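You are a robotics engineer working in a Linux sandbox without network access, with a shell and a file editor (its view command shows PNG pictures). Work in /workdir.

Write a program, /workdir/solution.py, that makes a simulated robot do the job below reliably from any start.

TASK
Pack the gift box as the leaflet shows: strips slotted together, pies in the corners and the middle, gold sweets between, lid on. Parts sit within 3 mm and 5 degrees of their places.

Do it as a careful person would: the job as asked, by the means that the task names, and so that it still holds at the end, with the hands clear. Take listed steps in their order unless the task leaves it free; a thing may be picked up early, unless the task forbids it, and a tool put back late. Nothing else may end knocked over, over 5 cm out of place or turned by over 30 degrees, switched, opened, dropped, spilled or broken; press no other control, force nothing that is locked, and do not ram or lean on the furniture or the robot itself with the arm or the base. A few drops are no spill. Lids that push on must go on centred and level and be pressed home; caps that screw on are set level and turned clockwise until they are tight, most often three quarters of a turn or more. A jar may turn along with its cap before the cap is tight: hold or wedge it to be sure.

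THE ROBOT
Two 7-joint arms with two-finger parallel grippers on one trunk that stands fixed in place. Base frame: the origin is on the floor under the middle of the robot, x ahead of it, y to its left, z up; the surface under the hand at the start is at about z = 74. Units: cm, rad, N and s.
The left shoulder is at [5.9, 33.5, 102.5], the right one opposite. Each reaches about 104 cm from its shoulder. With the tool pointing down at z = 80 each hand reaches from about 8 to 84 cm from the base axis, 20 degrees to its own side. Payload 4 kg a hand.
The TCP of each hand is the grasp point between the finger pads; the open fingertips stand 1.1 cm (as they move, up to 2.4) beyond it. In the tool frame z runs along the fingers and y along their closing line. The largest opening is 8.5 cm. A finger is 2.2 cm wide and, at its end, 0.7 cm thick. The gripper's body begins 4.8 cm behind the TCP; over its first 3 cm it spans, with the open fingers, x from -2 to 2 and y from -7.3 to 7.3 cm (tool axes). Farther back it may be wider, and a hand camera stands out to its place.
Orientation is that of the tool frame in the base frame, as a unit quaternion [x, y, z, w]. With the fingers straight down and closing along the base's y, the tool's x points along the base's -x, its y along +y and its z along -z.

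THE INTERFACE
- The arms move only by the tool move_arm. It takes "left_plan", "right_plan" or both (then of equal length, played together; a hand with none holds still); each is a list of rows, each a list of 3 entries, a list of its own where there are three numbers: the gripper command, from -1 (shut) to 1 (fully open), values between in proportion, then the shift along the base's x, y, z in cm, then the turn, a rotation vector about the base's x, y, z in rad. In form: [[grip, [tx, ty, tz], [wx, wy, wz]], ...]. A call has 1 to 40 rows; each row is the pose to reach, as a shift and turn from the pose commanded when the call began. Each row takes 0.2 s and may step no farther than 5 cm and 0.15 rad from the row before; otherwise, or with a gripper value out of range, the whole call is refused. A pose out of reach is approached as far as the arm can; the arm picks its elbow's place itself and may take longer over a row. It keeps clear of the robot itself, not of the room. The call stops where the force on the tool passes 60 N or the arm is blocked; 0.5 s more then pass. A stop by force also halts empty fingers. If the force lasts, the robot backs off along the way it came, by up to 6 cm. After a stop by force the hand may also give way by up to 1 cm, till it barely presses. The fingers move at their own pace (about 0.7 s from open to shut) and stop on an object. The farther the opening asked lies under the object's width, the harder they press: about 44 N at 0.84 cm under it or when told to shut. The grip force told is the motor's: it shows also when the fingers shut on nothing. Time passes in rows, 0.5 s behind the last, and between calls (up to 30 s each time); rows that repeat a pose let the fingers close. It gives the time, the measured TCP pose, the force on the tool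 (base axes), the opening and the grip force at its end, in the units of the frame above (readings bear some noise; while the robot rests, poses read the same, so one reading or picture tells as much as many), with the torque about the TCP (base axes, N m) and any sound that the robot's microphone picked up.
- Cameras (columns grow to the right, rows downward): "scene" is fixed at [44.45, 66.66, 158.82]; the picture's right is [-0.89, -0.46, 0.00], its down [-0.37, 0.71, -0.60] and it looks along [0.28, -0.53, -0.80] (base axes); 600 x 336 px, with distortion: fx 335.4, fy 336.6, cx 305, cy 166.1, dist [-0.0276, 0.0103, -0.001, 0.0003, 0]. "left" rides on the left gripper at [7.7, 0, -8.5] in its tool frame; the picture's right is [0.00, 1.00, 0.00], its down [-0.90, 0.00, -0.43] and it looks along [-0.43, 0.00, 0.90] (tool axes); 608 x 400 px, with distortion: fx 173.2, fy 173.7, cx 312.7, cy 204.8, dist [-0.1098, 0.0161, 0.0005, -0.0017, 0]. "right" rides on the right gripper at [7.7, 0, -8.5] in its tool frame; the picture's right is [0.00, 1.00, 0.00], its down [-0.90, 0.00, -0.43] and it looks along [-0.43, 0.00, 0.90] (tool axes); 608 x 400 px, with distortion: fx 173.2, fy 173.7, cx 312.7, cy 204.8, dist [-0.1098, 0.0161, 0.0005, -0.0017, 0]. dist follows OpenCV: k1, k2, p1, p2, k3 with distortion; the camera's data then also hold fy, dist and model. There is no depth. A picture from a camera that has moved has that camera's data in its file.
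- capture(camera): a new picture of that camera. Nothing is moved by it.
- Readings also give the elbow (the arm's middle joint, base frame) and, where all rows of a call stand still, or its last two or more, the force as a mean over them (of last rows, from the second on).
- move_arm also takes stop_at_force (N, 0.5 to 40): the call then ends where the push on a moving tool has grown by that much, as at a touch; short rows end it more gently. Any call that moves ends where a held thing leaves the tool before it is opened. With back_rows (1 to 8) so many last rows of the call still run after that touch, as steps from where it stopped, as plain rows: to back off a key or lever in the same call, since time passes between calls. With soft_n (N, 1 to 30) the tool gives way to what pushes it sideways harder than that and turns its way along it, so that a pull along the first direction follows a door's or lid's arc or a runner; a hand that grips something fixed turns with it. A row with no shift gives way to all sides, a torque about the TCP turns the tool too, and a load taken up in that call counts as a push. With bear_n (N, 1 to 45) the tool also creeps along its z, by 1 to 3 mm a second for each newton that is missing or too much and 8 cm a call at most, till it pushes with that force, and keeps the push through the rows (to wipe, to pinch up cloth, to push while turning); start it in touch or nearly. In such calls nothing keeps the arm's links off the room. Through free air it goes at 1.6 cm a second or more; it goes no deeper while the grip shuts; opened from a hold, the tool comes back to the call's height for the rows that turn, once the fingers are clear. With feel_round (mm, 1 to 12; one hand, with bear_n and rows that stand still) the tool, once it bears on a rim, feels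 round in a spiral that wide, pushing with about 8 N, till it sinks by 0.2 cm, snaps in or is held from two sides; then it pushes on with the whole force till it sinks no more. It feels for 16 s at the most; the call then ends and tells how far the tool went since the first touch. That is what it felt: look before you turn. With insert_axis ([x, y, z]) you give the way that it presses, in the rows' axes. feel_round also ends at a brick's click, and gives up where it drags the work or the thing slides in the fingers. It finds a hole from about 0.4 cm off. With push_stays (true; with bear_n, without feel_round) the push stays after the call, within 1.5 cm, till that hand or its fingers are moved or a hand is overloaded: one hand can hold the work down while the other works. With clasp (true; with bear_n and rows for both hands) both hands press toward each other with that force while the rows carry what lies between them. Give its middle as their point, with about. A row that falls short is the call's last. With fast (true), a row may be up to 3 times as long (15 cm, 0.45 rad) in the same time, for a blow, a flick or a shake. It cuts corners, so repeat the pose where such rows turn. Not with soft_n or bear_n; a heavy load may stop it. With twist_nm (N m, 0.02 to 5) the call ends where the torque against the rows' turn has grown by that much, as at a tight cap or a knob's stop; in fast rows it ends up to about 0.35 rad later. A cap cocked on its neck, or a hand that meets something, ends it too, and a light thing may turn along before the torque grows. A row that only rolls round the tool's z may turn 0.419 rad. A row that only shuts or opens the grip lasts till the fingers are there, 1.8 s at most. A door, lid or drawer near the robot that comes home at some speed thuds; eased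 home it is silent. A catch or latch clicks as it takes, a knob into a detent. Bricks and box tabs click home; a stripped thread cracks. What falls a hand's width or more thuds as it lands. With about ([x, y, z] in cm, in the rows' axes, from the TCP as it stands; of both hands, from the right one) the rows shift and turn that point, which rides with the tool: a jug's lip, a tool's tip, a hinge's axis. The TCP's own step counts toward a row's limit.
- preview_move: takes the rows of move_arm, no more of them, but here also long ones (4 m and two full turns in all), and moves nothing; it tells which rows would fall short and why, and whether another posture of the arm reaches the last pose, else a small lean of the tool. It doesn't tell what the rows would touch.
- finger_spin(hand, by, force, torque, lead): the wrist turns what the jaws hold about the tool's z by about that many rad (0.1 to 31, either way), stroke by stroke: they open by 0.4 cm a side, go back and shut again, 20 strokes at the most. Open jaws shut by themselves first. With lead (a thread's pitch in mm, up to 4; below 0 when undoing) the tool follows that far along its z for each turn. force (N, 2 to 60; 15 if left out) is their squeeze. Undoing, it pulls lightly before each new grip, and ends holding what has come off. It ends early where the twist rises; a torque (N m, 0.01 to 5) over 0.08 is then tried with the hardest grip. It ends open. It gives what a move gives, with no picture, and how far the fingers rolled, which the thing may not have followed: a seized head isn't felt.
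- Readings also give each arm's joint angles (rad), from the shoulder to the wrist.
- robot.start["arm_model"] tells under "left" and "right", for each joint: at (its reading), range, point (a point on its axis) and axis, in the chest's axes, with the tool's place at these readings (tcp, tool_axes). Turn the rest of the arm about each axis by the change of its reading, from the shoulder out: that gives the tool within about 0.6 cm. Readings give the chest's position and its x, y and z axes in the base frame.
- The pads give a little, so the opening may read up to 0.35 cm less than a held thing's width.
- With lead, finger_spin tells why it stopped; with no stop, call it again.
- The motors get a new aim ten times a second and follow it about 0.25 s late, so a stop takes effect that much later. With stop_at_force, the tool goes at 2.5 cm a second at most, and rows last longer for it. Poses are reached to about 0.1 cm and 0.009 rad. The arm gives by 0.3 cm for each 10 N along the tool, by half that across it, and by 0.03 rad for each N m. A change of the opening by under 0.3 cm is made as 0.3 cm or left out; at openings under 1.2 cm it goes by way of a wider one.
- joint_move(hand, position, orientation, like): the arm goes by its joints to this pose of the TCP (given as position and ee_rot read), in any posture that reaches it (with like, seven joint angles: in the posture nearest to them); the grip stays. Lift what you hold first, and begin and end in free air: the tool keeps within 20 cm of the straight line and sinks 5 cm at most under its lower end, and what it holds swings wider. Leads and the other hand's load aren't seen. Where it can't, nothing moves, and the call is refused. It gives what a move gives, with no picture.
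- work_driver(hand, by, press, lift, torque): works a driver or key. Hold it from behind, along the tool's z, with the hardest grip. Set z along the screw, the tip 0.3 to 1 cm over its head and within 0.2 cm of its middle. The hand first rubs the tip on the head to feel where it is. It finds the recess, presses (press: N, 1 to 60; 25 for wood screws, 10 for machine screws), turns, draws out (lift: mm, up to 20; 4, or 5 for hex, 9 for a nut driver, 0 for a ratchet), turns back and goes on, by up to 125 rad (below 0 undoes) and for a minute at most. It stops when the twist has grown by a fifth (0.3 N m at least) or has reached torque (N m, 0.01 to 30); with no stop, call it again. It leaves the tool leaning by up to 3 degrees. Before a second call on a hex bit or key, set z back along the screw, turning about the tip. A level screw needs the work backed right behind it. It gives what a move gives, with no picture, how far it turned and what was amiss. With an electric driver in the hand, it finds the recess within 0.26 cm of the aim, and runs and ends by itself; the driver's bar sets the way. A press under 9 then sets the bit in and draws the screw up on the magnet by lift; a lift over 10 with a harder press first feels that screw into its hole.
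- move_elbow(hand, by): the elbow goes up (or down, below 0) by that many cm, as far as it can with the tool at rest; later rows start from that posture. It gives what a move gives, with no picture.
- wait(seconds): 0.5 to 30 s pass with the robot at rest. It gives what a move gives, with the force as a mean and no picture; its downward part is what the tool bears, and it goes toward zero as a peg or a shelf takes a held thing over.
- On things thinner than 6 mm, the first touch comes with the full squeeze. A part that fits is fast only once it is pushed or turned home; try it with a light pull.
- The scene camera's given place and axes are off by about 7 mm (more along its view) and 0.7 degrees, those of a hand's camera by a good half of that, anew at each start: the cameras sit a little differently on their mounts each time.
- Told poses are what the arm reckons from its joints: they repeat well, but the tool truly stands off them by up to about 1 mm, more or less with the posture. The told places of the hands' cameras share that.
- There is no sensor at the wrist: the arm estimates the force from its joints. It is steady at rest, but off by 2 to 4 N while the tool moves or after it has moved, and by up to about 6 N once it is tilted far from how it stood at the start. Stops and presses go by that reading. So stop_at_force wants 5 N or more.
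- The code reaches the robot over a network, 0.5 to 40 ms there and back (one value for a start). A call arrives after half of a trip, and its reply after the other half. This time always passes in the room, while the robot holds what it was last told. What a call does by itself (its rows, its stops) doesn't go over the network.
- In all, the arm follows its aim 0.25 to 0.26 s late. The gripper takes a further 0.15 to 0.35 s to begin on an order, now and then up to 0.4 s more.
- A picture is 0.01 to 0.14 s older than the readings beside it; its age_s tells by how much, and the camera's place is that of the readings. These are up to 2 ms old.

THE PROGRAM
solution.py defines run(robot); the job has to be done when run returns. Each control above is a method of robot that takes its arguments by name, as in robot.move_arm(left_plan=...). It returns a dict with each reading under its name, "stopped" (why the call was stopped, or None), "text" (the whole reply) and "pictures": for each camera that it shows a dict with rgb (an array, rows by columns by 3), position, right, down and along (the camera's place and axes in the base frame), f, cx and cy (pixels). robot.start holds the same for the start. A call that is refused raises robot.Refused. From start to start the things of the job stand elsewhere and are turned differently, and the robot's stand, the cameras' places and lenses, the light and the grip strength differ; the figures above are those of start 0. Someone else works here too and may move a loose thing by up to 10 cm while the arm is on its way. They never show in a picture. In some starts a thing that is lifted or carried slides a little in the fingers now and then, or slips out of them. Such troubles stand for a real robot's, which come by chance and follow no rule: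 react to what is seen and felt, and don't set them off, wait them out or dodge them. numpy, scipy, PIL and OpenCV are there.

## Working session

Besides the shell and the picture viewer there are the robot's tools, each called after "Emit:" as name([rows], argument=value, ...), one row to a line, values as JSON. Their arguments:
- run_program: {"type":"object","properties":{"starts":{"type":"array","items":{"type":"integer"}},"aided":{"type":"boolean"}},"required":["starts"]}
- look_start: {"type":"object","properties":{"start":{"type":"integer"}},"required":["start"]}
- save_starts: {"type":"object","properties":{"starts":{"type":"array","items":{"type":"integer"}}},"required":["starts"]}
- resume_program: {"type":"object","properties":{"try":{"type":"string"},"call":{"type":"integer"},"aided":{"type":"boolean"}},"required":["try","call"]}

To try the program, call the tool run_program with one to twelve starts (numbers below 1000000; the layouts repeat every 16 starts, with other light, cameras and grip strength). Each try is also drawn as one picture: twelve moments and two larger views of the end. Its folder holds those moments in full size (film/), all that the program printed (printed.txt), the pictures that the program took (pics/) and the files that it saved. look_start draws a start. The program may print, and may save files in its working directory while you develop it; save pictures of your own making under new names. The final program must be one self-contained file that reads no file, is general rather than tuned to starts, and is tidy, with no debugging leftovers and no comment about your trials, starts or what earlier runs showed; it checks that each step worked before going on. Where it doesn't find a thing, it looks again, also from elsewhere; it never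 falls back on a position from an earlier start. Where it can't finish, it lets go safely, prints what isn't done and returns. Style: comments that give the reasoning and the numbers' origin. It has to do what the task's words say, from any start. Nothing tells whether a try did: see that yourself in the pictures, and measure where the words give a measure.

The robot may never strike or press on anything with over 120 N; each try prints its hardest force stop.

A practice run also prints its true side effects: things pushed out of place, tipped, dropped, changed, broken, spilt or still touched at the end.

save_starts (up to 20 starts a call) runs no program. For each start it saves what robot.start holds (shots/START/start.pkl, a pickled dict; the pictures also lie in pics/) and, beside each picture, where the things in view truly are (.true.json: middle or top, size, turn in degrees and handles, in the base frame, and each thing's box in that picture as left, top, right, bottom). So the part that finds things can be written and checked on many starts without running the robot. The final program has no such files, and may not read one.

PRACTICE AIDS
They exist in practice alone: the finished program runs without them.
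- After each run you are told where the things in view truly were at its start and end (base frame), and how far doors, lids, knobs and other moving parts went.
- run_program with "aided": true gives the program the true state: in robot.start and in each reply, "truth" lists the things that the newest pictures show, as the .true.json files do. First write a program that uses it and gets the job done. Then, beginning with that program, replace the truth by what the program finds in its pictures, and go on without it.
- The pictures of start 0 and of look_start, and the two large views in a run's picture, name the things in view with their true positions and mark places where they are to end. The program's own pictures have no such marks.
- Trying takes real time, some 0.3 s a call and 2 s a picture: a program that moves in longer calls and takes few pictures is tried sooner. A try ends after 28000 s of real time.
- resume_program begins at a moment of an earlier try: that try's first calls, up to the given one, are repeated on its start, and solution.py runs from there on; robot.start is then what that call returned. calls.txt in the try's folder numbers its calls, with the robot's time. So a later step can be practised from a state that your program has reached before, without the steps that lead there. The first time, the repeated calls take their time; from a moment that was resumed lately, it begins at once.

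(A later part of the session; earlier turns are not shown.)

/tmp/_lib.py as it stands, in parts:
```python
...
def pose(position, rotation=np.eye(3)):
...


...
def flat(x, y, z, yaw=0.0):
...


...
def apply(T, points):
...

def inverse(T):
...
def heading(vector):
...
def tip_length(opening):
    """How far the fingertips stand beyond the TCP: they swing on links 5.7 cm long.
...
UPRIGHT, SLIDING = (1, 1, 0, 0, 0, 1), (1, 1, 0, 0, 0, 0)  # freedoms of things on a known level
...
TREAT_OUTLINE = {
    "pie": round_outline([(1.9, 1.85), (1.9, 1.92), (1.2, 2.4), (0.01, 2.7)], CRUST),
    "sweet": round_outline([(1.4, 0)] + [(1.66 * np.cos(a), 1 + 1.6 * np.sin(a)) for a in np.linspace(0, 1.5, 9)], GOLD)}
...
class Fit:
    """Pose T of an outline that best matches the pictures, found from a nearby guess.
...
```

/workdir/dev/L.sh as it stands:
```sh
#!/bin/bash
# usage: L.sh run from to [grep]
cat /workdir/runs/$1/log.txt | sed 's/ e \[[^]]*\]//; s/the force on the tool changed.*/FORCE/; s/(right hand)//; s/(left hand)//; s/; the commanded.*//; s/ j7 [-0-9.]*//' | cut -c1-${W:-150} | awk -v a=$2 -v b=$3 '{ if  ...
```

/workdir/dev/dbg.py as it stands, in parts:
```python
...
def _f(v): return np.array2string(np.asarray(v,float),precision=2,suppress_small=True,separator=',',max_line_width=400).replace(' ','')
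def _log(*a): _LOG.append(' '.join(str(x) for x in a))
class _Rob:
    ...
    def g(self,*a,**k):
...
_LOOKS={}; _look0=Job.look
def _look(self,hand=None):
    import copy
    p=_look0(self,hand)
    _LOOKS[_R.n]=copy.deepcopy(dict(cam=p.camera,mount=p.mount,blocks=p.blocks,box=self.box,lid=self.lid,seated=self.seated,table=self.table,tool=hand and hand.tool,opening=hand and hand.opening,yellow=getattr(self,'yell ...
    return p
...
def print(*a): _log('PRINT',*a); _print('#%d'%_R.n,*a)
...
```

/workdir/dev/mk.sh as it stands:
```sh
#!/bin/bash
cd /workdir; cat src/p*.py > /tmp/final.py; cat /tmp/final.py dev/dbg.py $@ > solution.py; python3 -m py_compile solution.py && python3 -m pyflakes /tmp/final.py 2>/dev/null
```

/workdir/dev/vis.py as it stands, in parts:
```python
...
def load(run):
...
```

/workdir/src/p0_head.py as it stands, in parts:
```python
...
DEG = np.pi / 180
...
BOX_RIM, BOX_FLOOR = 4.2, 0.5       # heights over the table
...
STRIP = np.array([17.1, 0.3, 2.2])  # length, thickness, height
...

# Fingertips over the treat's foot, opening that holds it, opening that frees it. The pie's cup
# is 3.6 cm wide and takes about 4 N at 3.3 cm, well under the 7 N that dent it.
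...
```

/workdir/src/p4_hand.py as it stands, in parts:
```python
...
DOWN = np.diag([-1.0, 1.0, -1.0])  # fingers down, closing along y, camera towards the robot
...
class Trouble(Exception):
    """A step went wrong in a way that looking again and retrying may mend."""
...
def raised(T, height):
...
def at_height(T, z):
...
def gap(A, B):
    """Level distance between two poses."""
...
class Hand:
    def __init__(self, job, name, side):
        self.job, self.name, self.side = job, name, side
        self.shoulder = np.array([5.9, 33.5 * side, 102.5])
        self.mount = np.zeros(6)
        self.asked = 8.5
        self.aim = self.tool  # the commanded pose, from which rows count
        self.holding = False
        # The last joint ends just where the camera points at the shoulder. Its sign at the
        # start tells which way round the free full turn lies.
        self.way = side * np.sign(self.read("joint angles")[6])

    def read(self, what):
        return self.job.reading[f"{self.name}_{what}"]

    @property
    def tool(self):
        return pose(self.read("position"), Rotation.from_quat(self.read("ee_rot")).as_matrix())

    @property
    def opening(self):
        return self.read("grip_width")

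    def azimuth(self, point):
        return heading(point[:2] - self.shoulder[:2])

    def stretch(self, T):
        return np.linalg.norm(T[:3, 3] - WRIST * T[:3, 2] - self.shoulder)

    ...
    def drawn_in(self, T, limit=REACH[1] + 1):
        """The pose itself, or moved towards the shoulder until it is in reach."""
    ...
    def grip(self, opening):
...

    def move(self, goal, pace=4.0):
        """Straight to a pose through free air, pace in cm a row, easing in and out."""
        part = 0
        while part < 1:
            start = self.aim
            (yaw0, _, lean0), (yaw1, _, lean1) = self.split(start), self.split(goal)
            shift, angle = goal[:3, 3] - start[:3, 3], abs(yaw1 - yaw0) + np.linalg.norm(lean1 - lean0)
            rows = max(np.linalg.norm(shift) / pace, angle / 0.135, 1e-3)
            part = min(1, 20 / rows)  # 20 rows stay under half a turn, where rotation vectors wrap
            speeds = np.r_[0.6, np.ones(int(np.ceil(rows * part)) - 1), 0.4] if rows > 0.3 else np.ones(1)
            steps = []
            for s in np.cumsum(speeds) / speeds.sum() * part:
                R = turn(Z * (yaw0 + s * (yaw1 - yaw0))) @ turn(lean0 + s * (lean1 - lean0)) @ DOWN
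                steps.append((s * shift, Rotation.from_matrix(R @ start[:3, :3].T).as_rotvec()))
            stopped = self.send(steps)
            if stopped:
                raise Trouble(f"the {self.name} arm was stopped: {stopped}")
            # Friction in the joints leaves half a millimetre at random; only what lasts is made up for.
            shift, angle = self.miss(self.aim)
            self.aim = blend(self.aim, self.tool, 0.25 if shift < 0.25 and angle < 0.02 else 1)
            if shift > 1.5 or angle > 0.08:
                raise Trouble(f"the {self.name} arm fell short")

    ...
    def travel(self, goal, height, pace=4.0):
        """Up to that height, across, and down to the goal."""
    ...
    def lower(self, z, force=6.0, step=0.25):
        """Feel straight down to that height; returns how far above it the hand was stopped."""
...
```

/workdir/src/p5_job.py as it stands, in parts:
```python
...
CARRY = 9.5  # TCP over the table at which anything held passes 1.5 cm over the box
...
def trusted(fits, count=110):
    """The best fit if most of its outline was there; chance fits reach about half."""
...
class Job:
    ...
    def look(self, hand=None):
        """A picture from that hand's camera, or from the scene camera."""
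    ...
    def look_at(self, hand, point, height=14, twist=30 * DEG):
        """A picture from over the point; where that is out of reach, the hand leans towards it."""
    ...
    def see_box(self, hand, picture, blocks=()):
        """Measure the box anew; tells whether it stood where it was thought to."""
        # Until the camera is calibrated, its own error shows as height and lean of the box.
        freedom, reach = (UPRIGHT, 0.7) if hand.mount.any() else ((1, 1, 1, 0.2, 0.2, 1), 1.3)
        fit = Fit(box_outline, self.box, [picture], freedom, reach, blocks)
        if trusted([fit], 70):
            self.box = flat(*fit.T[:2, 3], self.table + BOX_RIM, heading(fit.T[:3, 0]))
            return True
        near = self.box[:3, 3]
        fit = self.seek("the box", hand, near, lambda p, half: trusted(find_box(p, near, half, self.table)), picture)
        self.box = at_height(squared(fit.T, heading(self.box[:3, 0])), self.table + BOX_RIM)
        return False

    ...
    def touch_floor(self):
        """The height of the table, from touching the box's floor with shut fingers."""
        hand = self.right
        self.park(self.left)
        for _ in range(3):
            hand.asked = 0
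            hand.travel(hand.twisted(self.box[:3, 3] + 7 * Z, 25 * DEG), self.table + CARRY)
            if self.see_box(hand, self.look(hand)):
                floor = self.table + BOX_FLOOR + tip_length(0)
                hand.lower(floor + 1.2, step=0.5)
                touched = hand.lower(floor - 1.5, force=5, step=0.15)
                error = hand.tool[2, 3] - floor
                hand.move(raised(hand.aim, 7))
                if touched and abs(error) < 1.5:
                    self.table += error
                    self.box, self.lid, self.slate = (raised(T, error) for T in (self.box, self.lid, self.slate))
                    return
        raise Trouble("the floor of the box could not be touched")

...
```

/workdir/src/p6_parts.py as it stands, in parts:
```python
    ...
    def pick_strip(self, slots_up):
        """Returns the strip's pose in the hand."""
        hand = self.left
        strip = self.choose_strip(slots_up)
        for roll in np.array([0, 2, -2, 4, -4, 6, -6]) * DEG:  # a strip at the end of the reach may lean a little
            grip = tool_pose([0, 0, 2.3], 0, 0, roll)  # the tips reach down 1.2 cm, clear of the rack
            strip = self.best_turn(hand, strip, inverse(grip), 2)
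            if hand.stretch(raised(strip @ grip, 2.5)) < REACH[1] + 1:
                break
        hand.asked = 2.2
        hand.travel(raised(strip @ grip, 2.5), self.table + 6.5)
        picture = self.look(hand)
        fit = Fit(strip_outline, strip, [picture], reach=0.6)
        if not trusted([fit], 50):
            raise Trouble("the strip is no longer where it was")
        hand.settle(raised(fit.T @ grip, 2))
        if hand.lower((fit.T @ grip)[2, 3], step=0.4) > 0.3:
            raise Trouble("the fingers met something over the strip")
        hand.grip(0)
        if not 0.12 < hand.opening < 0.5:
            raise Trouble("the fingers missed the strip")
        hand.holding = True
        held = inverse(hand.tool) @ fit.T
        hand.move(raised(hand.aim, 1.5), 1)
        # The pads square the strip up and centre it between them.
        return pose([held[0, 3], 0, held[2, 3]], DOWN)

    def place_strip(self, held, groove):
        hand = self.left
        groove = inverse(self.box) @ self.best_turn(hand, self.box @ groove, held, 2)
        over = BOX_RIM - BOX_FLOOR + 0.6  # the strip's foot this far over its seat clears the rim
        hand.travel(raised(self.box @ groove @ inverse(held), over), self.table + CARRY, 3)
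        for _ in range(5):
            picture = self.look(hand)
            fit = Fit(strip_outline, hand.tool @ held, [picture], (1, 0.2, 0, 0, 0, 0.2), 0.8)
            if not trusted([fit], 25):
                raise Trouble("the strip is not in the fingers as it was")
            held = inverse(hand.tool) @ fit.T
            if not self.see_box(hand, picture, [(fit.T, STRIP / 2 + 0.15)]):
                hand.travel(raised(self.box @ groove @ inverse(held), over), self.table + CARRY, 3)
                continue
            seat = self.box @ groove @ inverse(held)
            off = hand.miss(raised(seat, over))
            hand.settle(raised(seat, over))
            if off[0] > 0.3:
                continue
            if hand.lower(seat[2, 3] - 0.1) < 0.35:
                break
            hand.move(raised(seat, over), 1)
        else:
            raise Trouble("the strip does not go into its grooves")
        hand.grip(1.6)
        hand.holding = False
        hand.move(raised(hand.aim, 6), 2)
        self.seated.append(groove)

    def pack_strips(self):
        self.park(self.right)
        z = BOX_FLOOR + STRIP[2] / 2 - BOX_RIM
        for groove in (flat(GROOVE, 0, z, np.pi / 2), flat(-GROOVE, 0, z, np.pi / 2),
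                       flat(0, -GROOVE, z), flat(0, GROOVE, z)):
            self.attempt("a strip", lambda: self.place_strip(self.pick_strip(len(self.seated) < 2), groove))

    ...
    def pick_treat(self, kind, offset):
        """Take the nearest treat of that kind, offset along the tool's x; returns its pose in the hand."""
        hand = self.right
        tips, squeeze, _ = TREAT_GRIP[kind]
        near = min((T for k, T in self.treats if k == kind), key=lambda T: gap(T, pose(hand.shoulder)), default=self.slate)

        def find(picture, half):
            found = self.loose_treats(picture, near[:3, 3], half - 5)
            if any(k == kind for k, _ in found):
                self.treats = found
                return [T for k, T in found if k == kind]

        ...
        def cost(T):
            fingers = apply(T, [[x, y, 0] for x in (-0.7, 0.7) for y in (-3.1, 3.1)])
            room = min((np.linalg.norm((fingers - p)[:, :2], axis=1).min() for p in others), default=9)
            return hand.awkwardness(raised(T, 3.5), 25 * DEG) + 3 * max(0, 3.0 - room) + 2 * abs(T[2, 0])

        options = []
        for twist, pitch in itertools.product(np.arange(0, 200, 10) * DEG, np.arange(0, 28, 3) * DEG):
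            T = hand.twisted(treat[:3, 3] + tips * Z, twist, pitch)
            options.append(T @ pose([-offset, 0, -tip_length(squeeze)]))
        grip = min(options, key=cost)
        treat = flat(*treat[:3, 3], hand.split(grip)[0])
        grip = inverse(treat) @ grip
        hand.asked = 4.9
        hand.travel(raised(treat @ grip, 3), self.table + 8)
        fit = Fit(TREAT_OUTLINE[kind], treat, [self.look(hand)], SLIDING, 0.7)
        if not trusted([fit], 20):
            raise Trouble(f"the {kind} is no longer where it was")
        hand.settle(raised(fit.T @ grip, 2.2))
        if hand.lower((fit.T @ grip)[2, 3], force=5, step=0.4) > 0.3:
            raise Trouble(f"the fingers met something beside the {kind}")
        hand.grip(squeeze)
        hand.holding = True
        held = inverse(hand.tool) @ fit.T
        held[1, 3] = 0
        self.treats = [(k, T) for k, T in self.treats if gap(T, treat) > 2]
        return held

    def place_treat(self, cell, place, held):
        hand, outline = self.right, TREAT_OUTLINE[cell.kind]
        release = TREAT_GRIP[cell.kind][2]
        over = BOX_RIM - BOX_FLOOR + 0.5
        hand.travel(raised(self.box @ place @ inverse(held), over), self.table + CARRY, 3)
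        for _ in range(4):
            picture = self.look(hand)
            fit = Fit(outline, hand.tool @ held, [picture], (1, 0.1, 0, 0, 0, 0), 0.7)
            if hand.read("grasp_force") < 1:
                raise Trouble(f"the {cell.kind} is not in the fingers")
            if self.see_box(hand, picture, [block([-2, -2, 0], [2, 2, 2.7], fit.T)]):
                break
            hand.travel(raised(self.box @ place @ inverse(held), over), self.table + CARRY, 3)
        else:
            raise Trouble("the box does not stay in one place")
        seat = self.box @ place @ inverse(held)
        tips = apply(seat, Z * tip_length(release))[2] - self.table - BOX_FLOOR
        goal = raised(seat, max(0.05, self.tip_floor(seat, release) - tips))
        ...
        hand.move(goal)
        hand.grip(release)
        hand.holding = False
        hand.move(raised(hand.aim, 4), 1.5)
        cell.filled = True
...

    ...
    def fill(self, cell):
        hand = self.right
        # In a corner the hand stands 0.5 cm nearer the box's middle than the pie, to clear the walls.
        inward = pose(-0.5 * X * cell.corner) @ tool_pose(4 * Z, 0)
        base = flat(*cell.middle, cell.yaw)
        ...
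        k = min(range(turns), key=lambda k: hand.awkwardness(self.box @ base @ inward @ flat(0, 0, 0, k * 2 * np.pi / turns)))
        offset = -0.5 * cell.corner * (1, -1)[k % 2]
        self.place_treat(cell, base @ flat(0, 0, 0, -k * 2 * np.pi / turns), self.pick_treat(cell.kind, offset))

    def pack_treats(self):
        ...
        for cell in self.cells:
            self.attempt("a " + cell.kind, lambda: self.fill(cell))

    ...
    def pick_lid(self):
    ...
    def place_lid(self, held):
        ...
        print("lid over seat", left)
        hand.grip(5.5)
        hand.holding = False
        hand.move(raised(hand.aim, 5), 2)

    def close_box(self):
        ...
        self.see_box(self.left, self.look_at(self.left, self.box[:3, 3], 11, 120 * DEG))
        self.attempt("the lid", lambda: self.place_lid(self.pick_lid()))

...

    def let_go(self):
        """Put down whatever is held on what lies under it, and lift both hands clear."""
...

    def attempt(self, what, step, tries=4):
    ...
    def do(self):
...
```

```bash
cd /workdir && python3 - <<'EOF'
import re
def sub(f,a,b,n=1):
    s=open(f).read(); assert a in s,(f,a); open(f,'w').write(s.replace(a,b) if n==0 else s.replace(a,b,n))
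f='src/p0_head.py'
s=open(f).read(); i=s.index('# Fingertips over')
open(f,'w').write(s[:i]+'''# Fingertips over the treat's foot, its width there, and the opening that frees it.
# The sweet's sides are upright for their lowest 0.7 cm only.
TREAT_GRIP = {"pie": (1.1, 3.93, 4.05), "sweet": (0.4, 3.48, 3.8)}
''')
f='src/p4_hand.py'
sub(f,"        self.holding = False\n","""        self.source = None    # while it has a load: its own pose as it took it ...
        self.held = None      # ... and the load's pose in the tool frame
""")
sub(f,"    def azimuth(self","""    @property
    def holding(self):
        \"\"\"Idle fingers read up to 0.2 N; shut on nothing they read more, but no opening.\"\"\"
        return self.source is not None and self.opening > 0.12 and self.read("grasp_force") > 0.35

    def azimuth(self""")
sub(f,"    def move(self, goal","""    def release(self, opening):
        self.source = None
        self.grip(opening)

    def move(self, goal""")
f='src/p5_job.py'
sub(f,"""        freedom, reach = (UPRIGHT, 0.7) if hand.mount.any() else ((1, 1, 1, 0.2, 0.2, 1), 1.3)
        fit = Fit(box_outline, self.box, [picture], freedom, reach, blocks)
        if trusted([fit], 70):
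            self.box = flat(*fit.T[:2, 3], self.table + BOX_RIM, heading(fit.T[:3, 0]))
            return True
""","""        # A narrow search comes first, as a wide one may take the foot of a wall for its rim.
        freedom, reaches = (UPRIGHT, (0.35, 0.8)) if hand.mount.any() else ((1, 1, 1, 0.2, 0.2, 1), (1.3,))
        fit = max((Fit(box_outline, self.box, [picture], freedom, reach, blocks) for reach in reaches), key=lambda f: f.share)
        if trusted([fit], 70):
            self.box = flat(*fit.T[:2, 3], self.table + BOX_RIM, heading(fit.T[:3, 0]))
            return True
""")
sub(f,"""                error = hand.tool[2, 3] - floor
""","""                error = hand.tool[2, 3] - floor
                # Newtons per cm of asked squeeze: the full force comes at 0.84 cm, and
                # empty jaws show three quarters of it.
                self.firmness = hand.read("grasp_force") / 0.75 / 0.84
""")
f='src/p6_parts.py'
sub(f,'''        """Returns the strip's pose in the hand."""\n''','')
sub(f,"""        hand.holding = True
        held = inverse(hand.tool) @ fit.T
        hand.move(raised(hand.aim, 1.5), 1)
        # The pads square the strip up and centre it between them.
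        return pose([held[0, 3], 0, held[2, 3]], DOWN)

    def place_strip(self, held, groove):
        hand = self.left
""","""        # The pads square the strip up and centre it between them.
        hand.source, hand.held = hand.aim, pose((inverse(hand.tool) @ fit.T)[:3, 3] * [1, 0, 1], DOWN)
        hand.move(raised(hand.aim, 1.5), 1)

    def place_strip(self, groove):
        hand = self.left
        held = hand.held
""")
sub(f,"""            held = inverse(hand.tool) @ fit.T
            if not self.see_box(hand, picture, [(fit.T, STRIP""","""            held = hand.held = inverse(hand.tool) @ fit.T
            if not self.see_box(hand, picture, [(fit.T, STRIP""")
sub(f,"""        hand.grip(1.6)
        hand.holding = False
""","""        hand.release(1.6)
""")
sub(f,"""self.attempt("a strip", lambda: self.place_strip(self.pick_strip(len(self.seated) < 2), groove))""",
"""self.deliver("a strip", self.left, lambda: self.pick_strip(len(self.seated) < 2), lambda: self.place_strip(groove))""")
sub(f,"""; returns its pose in the hand.\"\"\"
        hand = self.right
        tips, squeeze, _ = TREAT_GRIP[kind]""",""".\"\"\"
        hand = self.right
        tips, width, _ = TREAT_GRIP[kind]""")
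sub(f,"-tip_length(squeeze)]","-tip_length(width)]")
sub(f,"""        hand.grip(squeeze)
        hand.holding = True
        held = inverse(hand.tool) @ fit.T
        held[1, 3] = 0
        self.treats = [(k, T) for k, T in self.treats if gap(T, treat) > 2]
        return held

    def place_treat(self, cell, place, held):
        hand, outline = self.right, TREAT_OUTLINE[cell.kind]
""","""        self.pinch(kind)
        hand.held = inverse(hand.tool) @ fit.T
        hand.held[1, 3] = 0
        self.treats = [(k, T) for k, T in self.treats if gap(T, treat) > 2]
        self.held_treat(kind, self.look(hand))

    def pinch(self, kind):
        \"\"\"Close on a treat with no more than the 7 N from which soft food keeps a dent. A pie
        gives way and mostly feels far less; one newton holds it.\"\"\"
        hand = self.right
        _, width, free = TREAT_GRIP[kind]
        for more in (0, 0.04, 0.08, 0.12):
            hand.grip(width - max(7 / self.firmness, 0.17) - more)
            self.reading = self.robot.wait(seconds=0.7)  # the fingers may still be on their way
            hand.source = hand.aim
            if hand.holding and hand.read("grasp_force") > 0.55:
                return
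            hand.release(free + 0.15)
        raise Trouble(f"the fingers missed the {kind}")

    def held_treat(self, kind, picture):
        return Fit(TREAT_OUTLINE[kind], self.right.tool @ self.right.held, [picture], (1, 0.1, 0, 0, 0, 0), 0.7)

    def place_treat(self, cell, place):
        hand, held = self.right, self.right.held
""")
sub(f,"""            fit = Fit(outline, hand.tool @ held, [picture], (1, 0.1, 0, 0, 0, 0), 0.7)
            if hand.read("grasp_force") < 1:""","""            fit = self.held_treat(cell.kind, picture)
            if not hand.holding:""")
sub(f,"""        hand.grip(release)
        hand.holding = False
""","""        hand.release(release)
""")
sub(f,"""        offset = -0.5 * cell.corner * (1, -1)[k % 2]
        self.place_treat(cell, base @ flat(0, 0, 0, -k * 2 * np.pi / turns), self.pick_treat(cell.kind, offset))
""","""        offset = -0.6 * cell.corner * (1, -1)[k % 2]
        self.deliver("a " + cell.kind, hand, lambda: self.pick_treat(cell.kind, offset),
                     lambda: self.place_treat(cell, base @ flat(0, 0, 0, -k * 2 * np.pi / turns)))
""")
sub(f,"stands 0.5 cm nearer","stands 0.6 cm nearer"); sub(f,"pose(-0.5 * X * cell.corner)","pose(-0.6 * X * cell.corner)")
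sub(f,"""self.attempt("a " + cell.kind, lambda: self.fill(cell))""","self.fill(cell)")
sub(f,"""        hand.holding = True
        return inverse(hand.tool) @ self.lid

    def place_lid(self, held):
        hand = self.left
""","""        hand.source, hand.held = hand.aim, inverse(hand.tool) @ self.lid

    def place_lid(self):
        hand, held = self.left, self.left.held
""")
sub(f,"""        hand.grip(5.5)
        hand.holding = False
        hand.move(raised(hand.aim, 5), 2)
""","""        hand.release(5.5)
        hand.move(raised(hand.aim, 5), 2)
        Fit(lid_outline, self.box @ seat, [self.look(hand), self.look_at(hand, self.box[:3, 3], 14, 120 * DEG)], (1, 1, 1, 1, 1, 1), 1.0)
""")
sub(f,"""self.attempt("the lid", lambda: self.place_lid(self.pick_lid()))""","""self.deliver("the lid", self.left, self.pick_lid, self.place_lid)""")
s=open(f).read(); i=s.index("    def let_go"); j=s.index("    def do(")
s=s[:i]+'''    def back_off(self, hand):
        """Straight up to a safe height, with the load if it is still there."""
        if not hand.holding:
            hand.release(min(max(hand.asked, hand.opening + 0.4), 8.5))
        if hand.tool[2, 3] < self.table + CARRY:
            hand.move(hand.drawn_in(at_height(hand.aim, self.table + CARRY), 73), 2)

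    def deliver(self, what, hand, pick, place, tries=6):
        """Pick and place; after a trouble, go on with what is in the hand or look for it again."""
        for _ in range(tries):
            try:
                if not hand.holding:
                    pick()
                return place()
            except Trouble as trouble:
                print(f"{what}: {trouble}")
                self.back_off(hand)
        raise Trouble(f"gave up on {what}")

    def let_go(self):
        """Put back whatever is held, and lift both hands clear."""
        for hand in self.hands:
            if hand.holding:
                hand.travel(raised(hand.source, 3), self.table + CARRY, 3)
                hand.lower(hand.source[2, 3], force=5)
                hand.release(min(hand.opening + 0.8, 8.5))
            self.back_off(hand)

'''+s[j:]
open(f,'w').write(s)
# debug: log true in-hand pose
f='dev/dbg.py'
sub(f,"    _LOOKS[_R.n]=","""    if hand and hand.holding and _R.last_truth:
        t=min(_R.last_truth,key=lambda t:np.linalg.norm(np.array(t.get('centre',[0,0,0]))-hand.tool[:3,3]))
        _log('  INHAND',t['name'],_f(apply(inverse(hand.tool),t['centre'])),'tilt',t.get('tilt'),'turn',t.get('turn'))
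    _LOOKS[_R.n]=""")
EOF
dev/mk.sh; grep -n "\.holding = " src/*.py; python3 -c "
import pickle
rec=pickle.load(open('/workdir/runs/015_start5/rec.pkl','rb'))
for t in rec[0][2]['truth']: print(t)" | cut -c1-250 | head -30
```

```text
{'name': 'wooden gift box', 'centre': [64.7, 6.3, 76.1], 'size': [18.0, 18.0, 4.2], 'yaw': -102.0, 'tilt': 0, 'foot_top_z': [74.0, 78.2]}
{'name': 'slotted card strip', 'centre': [55.3, 28.6, 75.7], 'size': [17.1, 0.3, 2.2], 'yaw': -96.0, 'tilt': 0, 'foot_top_z': [74.6, 76.8]}
{'name': 'slotted card strip', 'centre': [58.9, 28.2, 75.7], 'size': [17.1, 0.3, 2.2], 'yaw': -96.0, 'tilt': 0, 'foot_top_z': [74.6, 76.8]}
{'name': 'slotted card strip', 'centre': [62.4, 27.8, 75.7], 'size': [17.1, 0.3, 2.2], 'yaw': -96.0, 'tilt': 180, 'foot_top_z': [74.6, 76.8]}
{'name': 'slotted card strip', 'centre': [66.0, 27.4, 75.7], 'size': [17.1, 0.3, 2.2], 'yaw': -96.0, 'tilt': 180, 'foot_top_z': [74.6, 76.8]}
{'name': 'little pie', 'centre': [55.7, -16.1, 76.2], 'size': [4.0, 4.0, 2.7], 'yaw': -82.0, 'tilt': 0, 'foot_top_z': [74.8, 77.5]}
{'name': 'foil wrapped sweet', 'centre': [64.8, -29.4, 76.1], 'size': [3.5, 3.5, 2.6], 'yaw': -45.0, 'tilt': 0, 'foot_top_z': [74.8, 77.4]}
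{'name': 'little pie', 'centre': [56.7, -23.3, 76.2], 'size': [4.0, 4.0, 2.7], 'yaw': -8.0, 'tilt': 0, 'foot_top_z': [74.8, 77.5]}
{'name': 'foil wrapped sweet', 'centre': [69.9, -14.1, 76.1], 'size': [3.5, 3.5, 2.6], 'yaw': 29.0, 'tilt': 0, 'foot_top_z': [74.8, 77.4]}
{'name': 'little pie', 'centre': [57.7, -30.4, 76.2], 'size': [4.0, 4.0, 2.7], 'yaw': 66.0, 'tilt': 0, 'foot_top_z': [74.8, 77.5]}
{'name': 'foil wrapped sweet', 'centre': [70.9, -21.3, 76.1], 'size': [3.5, 3.5, 2.6], 'yaw': 103.0, 'tilt': 0, 'foot_top_z': [74.8, 77.4]}
{'name': 'little pie', 'centre': [62.8, -15.1, 76.2], 'size': [4.0, 4.0, 2.7], 'yaw': 140.0, 'tilt': 0, 'foot_top_z': [74.8, 77.5]}
{'name': 'foil wrapped sweet', 'centre': [71.9, -28.4, 76.1], 'size': [3.5, 3.5, 2.6], 'yaw': 177.0, 'tilt': 0, 'foot_top_z': [74.8, 77.4]}
{'name': 'little pie', 'centre': [63.8, -22.3, 76.2], 'size': [4.0, 4.0, 2.7], 'yaw': -146.0, 'tilt': 0, 'foot_top_z': [74.8, 77.5]}
{'name': 'gift box lid', 'centre': [84.2, 32.1, 75.5], 'size': [18.0, 18.0, 3.1], 'yaw': -86.0, 'tilt': 0, 'foot_top_z': [74.0, 77.1]}
{'name': 'slate board', 'centre': [63.8, -22.3, 74.4], 'size': [23.0, 23.0, 0.8], 'yaw': -82.0, 'tilt': 0, 'foot_top_z': [74.0, 74.8]}
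```

```bash
cd /workdir && sed -i "s/t.get('turn')/t.get('yaw')/" dev/dbg.py && dev/mk.sh
```

```text
(no output)
```

Emit:
run_program(starts=[5], aided=true)

```text
start 5: the program ran to its end; ended at 389 s after 296 calls; force stops 0; side effects: none; picture: runs/022_start5/film.png
truly, at the start (base frame, cm): wooden gift box middle [64.7, 6.3, 76.1], turned -102.0 degrees; slotted card strip middle [55.3, 28.6, 75.7], turned -96.0 degrees; slotted card strip middle [58.9, 28.2, 75.7], turned -96.0 degrees; slotted card strip middle [62.4, 27.8, 75.7], turned -96.0 degrees; slotted card strip middle [66.0, 27.4, 75.7], turned -96.0 degrees; little pie middle [55.7, -16.1, 76.2], turned -82.0 degrees; foil wrapped sweet middle [64.8, -29.4, 76.1], turned -45.0 degrees; little pie middle [56.7, -23.3, 76.2], turned -8.0 degrees; foil wrapped sweet middle [69.9, -14.1, 76.1], turned 29.0 degrees; little pie middle [57.7, -30.4, 76.2], turned 66.0 degrees; foil wrapped sweet middle [70.9, -21.3, 76.1], turned 103.0 degrees; little pie middle [62.8, -15.1, 76.2], turned 140.0 degrees; foil wrapped sweet middle [71.9, -28.4, 76.1], turned 177.0 degrees; little pie middle [63.8, -22.3, 76.2], turned -146.0 degrees; gift box lid middle [84.2, 32.1, 75.5], turned -86.0 degrees; slate board middle [63.8, -22.3, 74.4], turned -82.0 degrees
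truly, at the end (base frame, cm): wooden gift box middle [54.7, 3.2, 76.1], turned -102.0 degrees; slotted card strip middle [57.5, 2.6, 75.6], turned -102.0 degrees; slotted card strip middle [52.0, 3.7, 75.6], turned -102.0 degrees; slotted card strip middle [54.2, 0.5, 75.6], turned 168.0 degrees; slotted card strip middle [55.3, 5.9, 75.6], turned 168.0 degrees; little pie middle [50.4, 9.8, 75.9], turned -127.0 degrees; foil wrapped sweet middle [64.8, -29.4, 76.1], turned -45.0 degrees; little pie middle [61.4, 7.5, 75.9], turned -155.0 degrees; foil wrapped sweet middle [69.9, -14.1, 76.1], turned 29.0 degrees; little pie middle [59.1, -3.5, 75.9], turned 24.0 degrees; foil wrapped sweet middle [70.9, -21.3, 76.1], turned 103.0 degrees; little pie middle [47.3, -1.7, 78.3], turned -3.0 degrees; foil wrapped sweet middle [71.9, -28.4, 76.1], turned 177.0 degrees; little pie middle [47.6, -0.3, 75.9], turned 81.0 degrees; gift box lid middle [84.2, 32.1, 75.5], turned -86.0 degrees; strip rest middle [60.6, 28.0, 74.7], turned -96.0 degrees
#116 a pie: the pie is no longer where it was
#205 a pie: the pie is not in the fingers
#224 a pie: the pie met something over its cell
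#246 a pie: the pie is no longer where it was
#259 a pie: the pie is no longer where it was
#269 a pie: a pie is not to be seen
#277 a pie: a pie is not to be seen
#285 a pie: a pie is not to be seen
#293 a pie: a pie is not to be seen
#294 not done: gave up on a pie
calls 296 real 759
```

```bash
cd /workdir && W=170 dev/L.sh 022_start5 112 228 | grep -v capture | sed 's/ F \[[^]]*\]//'
```

```text
   #112 t167 r 7 [20.36,4.6,-10.01] -> [60.39,-25.41,87.99] w8.50/8.53 g0.1 
   #114 t169 r 3 [-3.1,1.87,-5.99] -> [57.25,-23.5,82.02] w4.90/4.91 g0.0 
   #115 t170 r 1 [0.01,-0.01,-0.83] -> [57.31,-23.5,81.21] w4.90/4.91 g0.1 
  FIT pick_treat pie n0 s0.00 [56.71,-23.35,74.84] step [0.,0.,0.,0.,0.,0.,0.]  
PRINT a pie: the pie is no longer where it was
   #117 t171 r 1 [0.,0.,0.] -> [57.25,-23.52,81.2] w5.31/5.32 g0.0 
   #118 t172 r 3 [0.,0.,2.33] -> [57.29,-23.56,83.54] w5.31/5.32 g0.1 
>> pick_treat #118
   #119 t173 r 2 [0.,0.,2.] -> [57.32,-23.61,85.59] w8.50/8.53 g0.1 
   #120 t174 r 3 [3.2,-1.08,2.49] -> [60.46,-24.6,87.99] w8.50/8.53 g0.0 
   #122 t176 r 4 [-0.29,0.08,-5.99] -> [60.21,-24.54,82.] w4.90/4.91 g0.1 
   #123 t177 r 1 [-0.,-0.,-0.83] -> [60.27,-24.53,81.23] w4.90/4.91 g0.2 
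  FIT pick_treat pie n58 s0.97 [59.61,-24.48,74.84] step [0.02,0.06,0.,0.,0.,0.,0.03]  
   #125 t178 r 1 [-0.,0.05,-0.81] -> [60.13,-24.5,80.41] w4.90/4.91 g0.1 
   #126 t180 r 6 [-0.,-0.,-2.2] -> [60.21,-24.48,78.21] w4.90/4.91 g0.1 
   #127 t181 r 1 [0.,0.,0.] -> [60.21,-24.48,78.24] w3.72/3.75 g0.9 
   #128 wait
   #129 t183 r 1 [0.,0.,0.] -> [60.2,-24.48,78.24] w4.20/4.24 g0.1 
   #130 t184 r 1 [0.,0.,0.] -> [60.21,-24.48,78.26] w3.68/3.73 g0.8 
   #131 wait
  FIT held_treat pie n28 s0.57 [59.56,-24.45,74.84] step [-0.05,0.05,0.,0.,0.,0.,-0.08]  
>> place_treat #132
   #133 t187 r 4 [0.,0.,5.34] -> [60.2,-24.5,83.63] w3.68/3.73 g1.2 
   #134 t192 r 20 [0.7,31.59,-0.02] -> [60.9,7.12,83.49] w3.68/3.73 g0.8 
   #135 t193 r 2 [-0.,-0.,-1.37] -> [60.86,7.09,82.06] w3.68/3.73 g1.0 
  FIT held_treat pie n29 s0.55 [61.32,7.49,78.64] step [-0.01,-0.06,0.,0.,0.,0.,-0.17]  
   #137 t194 r 1 [0.11,-0.03,0.02] -> [61.02,7.13,82.2] w3.68/3.73 g0.4 
   #138 t195 r 7 [-0.,-0.,-2.58] -> [61.02,7.06,79.56] w3.68/3.73 g0.9 
   #139 t196 r 1 [-0.01,-0.02,-0.5] -> [61.,7.06,79.11] w3.68/3.73 g0.7 
   #140 t197 r 1 [0.,0.,0.] -> [60.99,7.05,79.08] w4.05/4.08 g0.0 
   #141 t199 r 4 [0.,0.,4.] -> [61.02,7.06,83.12] w4.05/4.08 g0.1 
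>> check_treat #141
   #142 t200 r 3 [-3.66,-2.45,-0.06] -> [57.28,4.58,83.03] w8.50/8.53 g0.0 
  FIT check_treat pie n58 s0.97 [61.47,7.42,74.54] step [-0.02,-0.03,0.,0.,0.,0.,-0.06] TRUE-est [-0.07,-0.02,0.01] tilt 0 
>> pick_treat #143
   #144 t202 r 3 [0.,0.,2.5] -> [57.36,4.63,85.57] w8.50/8.53 g0.0 
   #145 t206 r 17 [4.04,-36.93,2.49] -> [61.4,-32.3,88.01] w8.50/8.53 g0.0 
   #147 t208 r 3 [-4.23,1.98,-5.99] -> [57.11,-30.34,81.97] w4.90/4.91 g0.0 
   #148 t208 r 1 [0.01,0.,-0.82] -> [57.15,-30.34,81.26] w4.90/4.91 g0.0 
  FIT pick_treat pie n59 s0.98 [57.74,-30.42,74.84] step [-0.01,0.09,0.,0.,0.,0.,0.01] TRUE-est [-0.04,0.02,0.01] tilt 0 
   #150 t209 r 1 [0.02,0.09,-0.81] -> [57.17,-30.19,80.4] w4.90/4.91 g0.0 
   #151 t211 r 6 [-0.,-0.,-2.2] -> [57.16,-30.27,78.14] w4.90/4.91 g0.2 
   #152 t212 r 1 [0.,0.,0.] -> [57.19,-30.29,78.18] w3.72/3.75 g0.9 
   #153 wait
   #154 t214 r 1 [0.,0.,0.] -> [57.2,-30.3,78.18] w4.20/4.24 g0.0 
   #155 t215 r 1 [0.,0.,0.] -> [57.18,-30.3,78.23] w3.68/3.73 g0.9 
   #156 wait
  INHAND little pie [-0.52,0.05,2.03] tilt 0 turn 65.0
  FIT held_treat pie n32 s0.64 [57.76,-30.42,74.84] step [0.02,0.04,0.,0.,0.,0.,-0.07] TRUE-est [-0.06,0.02,0.01] tilt 0 
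>> place_treat #157
   #158 t218 r 4 [0.,0.,5.34] -> [57.23,-30.29,83.57] w3.68/3.73 g0.5 
   #159 t222 r 11 [1.82,27.1,-0.01] -> [59.,-3.14,83.59] w3.68/3.73 g0.6 
   #160 t222 r 2 [0.,-0.,-1.42] -> [59.04,-3.13,82.19] w3.68/3.73 g0.4 
  INHAND little pie [-0.52,-0.04,2.09] tilt 0 turn 26.0
  FIT held_treat pie n29 s0.58 [59.44,-3.65,78.8] step [0.06,0.04,0.,0.,0.,0.,0.03] TRUE-est [-0.14,0.05,-0.05] tilt 0 
   #162 t224 r 1 [0.,-0.03,-0.01] -> [59.02,-3.16,82.06] w3.68/3.73 g0.7 
   #163 t226 r 7 [-0.,-0.,-2.52] -> [58.99,-3.15,79.56] w3.68/3.73 g0.7 
   #164 t227 r 1 [-0.,-0.,-0.5] -> [59.02,-3.13,79.06] w3.68/3.73 g0.9 
   #165 t228 r 1 [0.,0.,0.] -> [59.01,-3.14,79.05] w4.05/4.08 g0.1 
   #166 t229 r 4 [0.,0.,4.] -> [58.97,-3.2,83.09] w4.05/4.08 g0.1 
>> check_treat #166
   #167 t231 r 3 [3.15,-4.6,-0.05] -> [62.14,-7.78,83.02] w8.50/8.53 g0.1 
  FIT check_treat pie n57 s0.95 [59.31,-3.62,74.54] step [0.04,0.02,0.,0.,0.,0.,-0.07] TRUE-est [-0.01,0.02,0.01] tilt 0 
>> pick_treat #168
   #169 t232 r 3 [0.,0.,2.51] -> [62.11,-7.81,85.53] w8.50/8.53 g0.0 
   #170 t234 r 7 [-2.56,-9.19,2.5] -> [59.56,-16.95,88.09] w8.50/8.53 g0.1 
   #172 t236 r 3 [-3.27,0.66,-6.01] -> [56.25,-16.3,81.98] w4.90/4.91 g0.0 
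   #173 t237 r 1 [0.01,-0.,-0.82] -> [56.34,-16.28,81.17] w4.90/4.91 g0.1 
  FIT pick_treat pie n58 s0.97 [55.73,-16.19,74.84] step [0.01,0.01,0.,0.,0.,0.,0.03] TRUE-est [-0.03,0.09,0.01] tilt 0 
   #175 t238 r 1 [0.,0.,-0.79] -> [56.37,-16.3,80.42] w4.90/4.91 g0.1 
   #176 t239 r 6 [-0.,-0.,-2.2] -> [56.34,-16.28,78.22] w4.90/4.91 g0.0 
   #177 t241 r 1 [0.,0.,0.] -> [56.35,-16.28,78.24] w3.72/3.75 g1.1 
   #178 wait
  INHAND little pie [0.67,0.05,2.04] tilt 0 turn -82.0
  FIT held_treat pie n31 s0.62 [55.78,-16.17,74.84] step [0.05,-0.,0.,0.,0.,0.,-0.18] TRUE-est [-0.08,0.07,0.01] tilt 0 
>> place_treat #179
   #180 t243 r 4 [0.,0.,5.34] -> [56.35,-16.28,83.62] w3.72/3.75 g1.0 
   #181 t246 r 10 [-5.62,25.36,-0.02] -> [50.67,9.07,83.51] w3.72/3.75 g0.6 
   #182 t247 r 2 [0.01,-0.,-1.39] -> [50.66,9.04,82.11] w3.72/3.75 g1.0 
  INHAND little pie [0.73,-0.08,2.11] tilt 0 turn -127.0
  FIT held_treat pie n37 s0.70 [50.28,9.49,78.71] step [0.04,-0.08,0.,0.,0.,0.,-0.02] TRUE-est [-0.08,0.11,-0.06] tilt 0 
   #184 t248 r 1 [0.12,0.04,0.01] -> [50.82,9.07,82.13] w3.72/3.75 g1.3 
   #185 t250 r 7 [-0.,-0.,-2.55] -> [50.84,9.07,79.53] w3.72/3.75 g0.8 
   #186 t250 r 1 [-0.,0.01,-0.5] -> [50.82,9.09,79.09] w3.72/3.75 g0.5 
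   #187 t252 r 1 [0.,0.,0.] -> [50.83,9.09,79.1] w4.05/4.05 g0.1 
   #188 t253 r 4 [0.,0.,4.] -> [50.83,9.1,83.12] w4.05/4.05 g0.1 
>> check_treat #188
   #189 t254 r 3 [2.44,-3.62,-0.06] -> [53.27,5.45,83.03] w8.50/8.53 g0.0 
  FIT check_treat pie n59 s0.98 [50.44,9.56,74.54] step [0.02,-0.05,0.,0.,0.,0.,-0.08] TRUE-est [-0.04,0.04,0.01] tilt 0 
>> pick_treat #190
   #191 t256 r 3 [0.,0.,2.5] -> [53.32,5.48,85.59] w8.50/8.53 g0.0 
   #192 t258 r 10 [14.41,-29.08,2.49] -> [67.68,-23.67,88.03] w8.50/8.53 g0.1 
   #194 t260 r 3 [-4.39,1.35,-6.] -> [63.27,-22.27,82.03] w4.90/4.91 g0.0 
   #195 t261 r 1 [0.01,-0.,-0.83] -> [63.31,-22.24,81.21] w4.90/4.91 g0.0 
  FIT pick_treat pie n60 s1.00 [63.87,-22.3,74.84] step [-0.03,0.06,0.,0.,0.,0.,0.03] TRUE-est [-0.07,0.,0.01] tilt 0 
   #197 t262 r 1 [-0.02,0.06,-0.8] -> [63.24,-22.24,80.39] w4.90/4.91 g0.0 
   #198 t264 r 6 [-0.,-0.,-2.2] -> [63.3,-22.2,78.14] w4.90/4.91 g0.1 
   #199 t265 r 1 [0.,0.,0.] -> [63.31,-22.19,78.17] w3.72/3.81 g1.0 
   #200 wait
  INHAND little pie [-0.49,-0.02,1.97] tilt 0 turn -146.0
  FIT held_treat pie n36 s0.72 [63.88,-22.27,74.84] step [0.01,0.03,0.,0.,0.,0.,-0.04] TRUE-est [-0.08,-0.03,0.01] tilt 0 
>> place_treat #201
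   #202 t267 r 4 [0.,0.,5.34] -> [63.26,-22.21,83.6] w3.72/3.75 g0.6 
   #203 t272 r 19 [-14.52,21.09,-0.01] -> [48.79,-1.1,83.53] w3.72/3.75 g0.8 
   #204 t273 r 2 [-0.01,-0.01,-1.47] -> [48.74,-1.11,82.05] w3.72/3.75 g0.3 
  FIT held_treat pie n30 s0.58 [48.19,-1.42,78.72] step [0.06,-0.05,0.,0.,0.,0.,-0.02] TRUE-est [0.01,0.02,-0.07] tilt 0 
PRINT a pie: the pie is not in the fingers
   #206 t274 r 1 [0.,0.,0.] -> [48.75,-1.1,82.04] w4.15/4.16 g0.1 
   #207 t275 r 2 [0.,0.,1.48] -> [48.74,-1.09,83.58] w4.15/4.16 g0.1 
>> pick_treat #207
   #208 t276 r 2 [0.,0.,1.99] -> [48.72,-1.13,85.55] w8.50/8.53 g0.0 
   #209 t280 r 19 [18.03,-14.96,2.5] -> [66.78,-16.08,88.06] w8.50/8.53 g0.1 
   #211 t282 r 3 [-4.48,0.91,-6.] -> [62.27,-15.18,82.08] w4.90/4.91 g0.2 
   #212 t283 r 1 [0.,0.,-0.85] -> [62.29,-15.15,81.16] w4.90/4.91 g0.1 
  FIT pick_treat pie n58 s0.97 [62.89,-15.15,74.84] step [0.,0.04,0.,0.,0.,0.,0.07] TRUE-est [-0.09,0.05,0.01] tilt 0 
   #214 t284 r 1 [0.01,0.04,-0.79] -> [62.27,-15.11,80.38] w4.90/4.91 g0.0 
   #215 t286 r 6 [-0.,-0.,-2.19] -> [62.28,-15.14,78.17] w4.90/4.91 g0.0 
   #216 t287 r 1 [0.,0.,0.] -> [62.32,-15.17,78.21] w3.72/3.81 g1.0 
   #217 wait
  INHAND little pie [-0.5,-0.02,2.01] tilt 0 turn 140.0
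  FIT held_treat pie n32 s0.62 [62.86,-15.09,74.84] step [-0.04,0.08,0.,0.,0.,0.,-0.1] TRUE-est [-0.06,-0.11,0.01] tilt 0 
>> place_treat #218
   #219 t289 r 4 [0.,0.,5.34] -> [62.3,-15.07,83.57] w3.72/3.75 g0.9 
   #220 t294 r 20 [-13.55,14.,-0.01] -> [48.75,-1.09,83.52] w3.72/3.75 g0.9 
   #221 t295 r 2 [-0.,-0.01,-1.43] -> [48.73,-1.21,82.07] w3.72/3.75 g1.0 
  INHAND little pie [-0.62,-0.07,2.07] tilt 0 turn -4.0
  FIT held_treat pie n35 s0.69 [48.19,-1.46,78.7] step [0.01,-0.11,0.,0.,0.,0.,-0.01] TRUE-est [0.01,-0.04,-0.05] tilt 0 
   #223 t296 r 1 [-0.02,0.04,0.01] -> [48.73,-1.06,82.09] w3.72/3.75 g0.2 
   #224 t297 r 7 [-0.,-0.,-2.51] -> [48.75,-1.01,79.93] w3.72/3.81 g1.2 stopped in row 7 : the held thing left the tool
PRINT a pie: the pie met something over its cell
   #225 t298 r 3 [0.,0.,3.61] -> [48.72,-1.01,83.58] w3.72/3.75 g0.8 
>> place_treat #225
   #226 t299 r 1 [-0.03,-0.09,-0.01] -> [48.76,-1.16,83.55] w3.72/3.75 g0.8 
   #227 t300 r 2 [-0.01,0.02,-1.43] -> [48.71,-1.09,82.04] w3.72/3.75 g0.7 
  INHAND little pie [-0.61,-0.04,1.44] tilt 4 turn -4.0
  FIT held_treat pie n28 s0.54 [47.88,-1.56,78.67] step [0.38,-0.1,0.,0.,0.,0.,0.1] TRUE-est [0.32,0.16,0.58] tilt 4 
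```

```bash
cd /workdir && cat > dev/ed.py <<'EOF'
def sub(f,a,b,n=1):
    f='/workdir/src/'+[g for g in __import__('os').listdir('/workdir/src') if g.startswith(f)][0] if len(f)==2 else f
    s=open(f).read(); assert a in s,(f,a); open(f,'w').write(s.replace(a,b) if n==0 else s.replace(a,b,n))
def cut(f,a,b,new):
    "replace from a up to (not including) b"
    f='/workdir/src/'+[g for g in __import__('os').listdir('/workdir/src') if g.startswith(f)][0] if len(f)==2 else f
    s=open(f).read(); i=s.index(a); j=s.index(b,i) if b else len(s); open(f,'w').write(s[:i]+new+s[j:])
EOF
python3 - <<'EOF'
exec(open('/workdir/dev/ed.py').read())
cut('p4',"    @property\n    def holding","    def azimuth",'''    @property
    def holding(self):
        return self.source is not None

    def still_holds(self):
        """Idle fingers read up to 0.2 N and those on a pie 0.5 to 1.2, so a low reading is taken
        again; shut on nothing they read more, but no opening."""
        for _ in range(4 * self.holding):
            if self.read("grasp_force") > 0.35 and self.opening > 0.12:
                return True
            self.wait()
        self.source = None
        return False

    def wait(self, seconds=0.5):
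        self.job.reading = self.job.robot.wait(seconds=seconds)

''')
cut('p6',"            self.reading = self.robot.wait","            hand.release(free",'''            forces = []
            for _ in range(3):  # the fingers may still be on their way at first
                hand.wait()
                forces.append(hand.read("grasp_force"))
            if np.mean(forces) > 0.5:
                hand.source = hand.aim
                return
''')
sub('p6',"""            if not hand.holding:
                raise Trouble(f"the {cell""","""            if not hand.still_holds():
                raise Trouble(f"the {cell""")
sub('p6',"""        if not hand.holding:
            hand.release(min(max""","""        if not hand.still_holds():
            hand.release(min(max""")
sub('p6',"""            if hand.holding:
                hand.travel(raised(hand.source""","""            if hand.still_holds():
                hand.travel(raised(hand.source""")
EOF
dev/mk.sh
```

```text
(no output)
```

Emit:
run_program(starts=[5,7], aided=true)

```text
start 5: the program ran to its end; ended at 463 s after 367 calls; force stops 0; side effects: none; picture: runs/023_start5/film.png
truly, at the start (base frame, cm): wooden gift box middle [64.7, 6.3, 76.1], turned -102.0 degrees; slotted card strip middle [55.3, 28.6, 75.7], turned -96.0 degrees; slotted card strip middle [58.9, 28.2, 75.7], turned -96.0 degrees; slotted card strip middle [62.4, 27.8, 75.7], turned -96.0 degrees; slotted card strip middle [66.0, 27.4, 75.7], turned -96.0 degrees; little pie middle [55.7, -16.1, 76.2], turned -82.0 degrees; foil wrapped sweet middle [64.8, -29.4, 76.1], turned -45.0 degrees; little pie middle [56.7, -23.3, 76.2], turned -8.0 degrees; foil wrapped sweet middle [69.9, -14.1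, 76.1], turned 29.0 degrees; little pie middle [57.7, -30.4, 76.2], turned 66.0 degrees; foil wrapped sweet middle [70.9, -21.3, 76.1], turned 103.0 degrees; little pie middle [62.8, -15.1, 76.2], turned 140.0 degrees; foil wrapped sweet middle [71.9, -28.4, 76.1], turned 177.0 degrees; little pie middle [63.8, -22.3, 76.2], turned -146.0 degrees; gift box lid middle [84.2, 32.1, 75.5], turned -86.0 degrees; slate board middle [63.8, -22.3, 74.4], turned -82.0 degrees
truly, at the end (base frame, cm): wooden gift box middle [54.8, 3.1, 76.1], turned -102.0 degrees; gift box lid middle [54.7, 3.1, 79.1], turned 169.0 degrees; strip rest middle [60.6, 28.0, 74.7], turned -97.0 degrees; slate board middle [63.8, -22.3, 74.4], turned -82.0 degrees
#97 a strip: the strip is no longer where it was
#361 lid over seat -0.001851159179452111
calls 367 real 745

start 7: the program ran to its end; ended at 482 s after 366 calls; force stops 0; side effects: none; picture: runs/023_start7/film.png
truly, at the start (base frame, cm): wooden gift box middle [75.3, 5.2, 76.1], turned -98.0 degrees; slotted card strip middle [67.7, 32.0, 75.7], turned -90.0 degrees; slotted card strip middle [71.3, 32.0, 75.7], turned -90.0 degrees; slotted card strip middle [74.9, 32.0, 75.7], turned -90.0 degrees; slotted card strip middle [78.5, 32.0, 75.7], turned -90.0 degrees; little pie middle [62.3, -16.0, 76.2], turned -96.0 degrees; foil wrapped sweet middle [67.9, -31.0, 76.1], turned -59.0 degrees; little pie middle [61.5, -23.1, 76.2], turned -22.0 degrees; foil wrapped sweet middle [76.6, -17.5, 76.1], turned 15.0 degrees; little pie middle [60.8, -30.3, 76.2], turned 52.0 degrees; foil wrapped sweet middle [75.9, -24.7, 76.1], turned 89.0 degrees; little pie middle [69.5, -16.7, 76.2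], turned 126.0 degrees; foil wrapped sweet middle [75.1, -31.8, 76.1], turned 163.0 degrees; little pie middle [68.7, -23.9, 76.2], turned -160.0 degrees; gift box lid middle [102.7, 24.4, 75.5], turned -128.0 degrees; strip rest middle [73.1, 32.0, 74.7], turned -90.0 degrees
truly, at the end (base frame, cm): wooden gift box middle [55.3, 1.9, 76.1], turned -98.0 degrees; gift box lid middle [55.3, 1.8, 79.1], turned 172.0 degrees; slate board middle [68.7, -23.9, 74.4], turned -96.0 degrees; strip rest middle [73.1, 32.0, 74.7], turned -90.0 degrees
#219 a pie: the pie is no longer where it was
#360 lid over seat -0.5
calls 366 real 770
```

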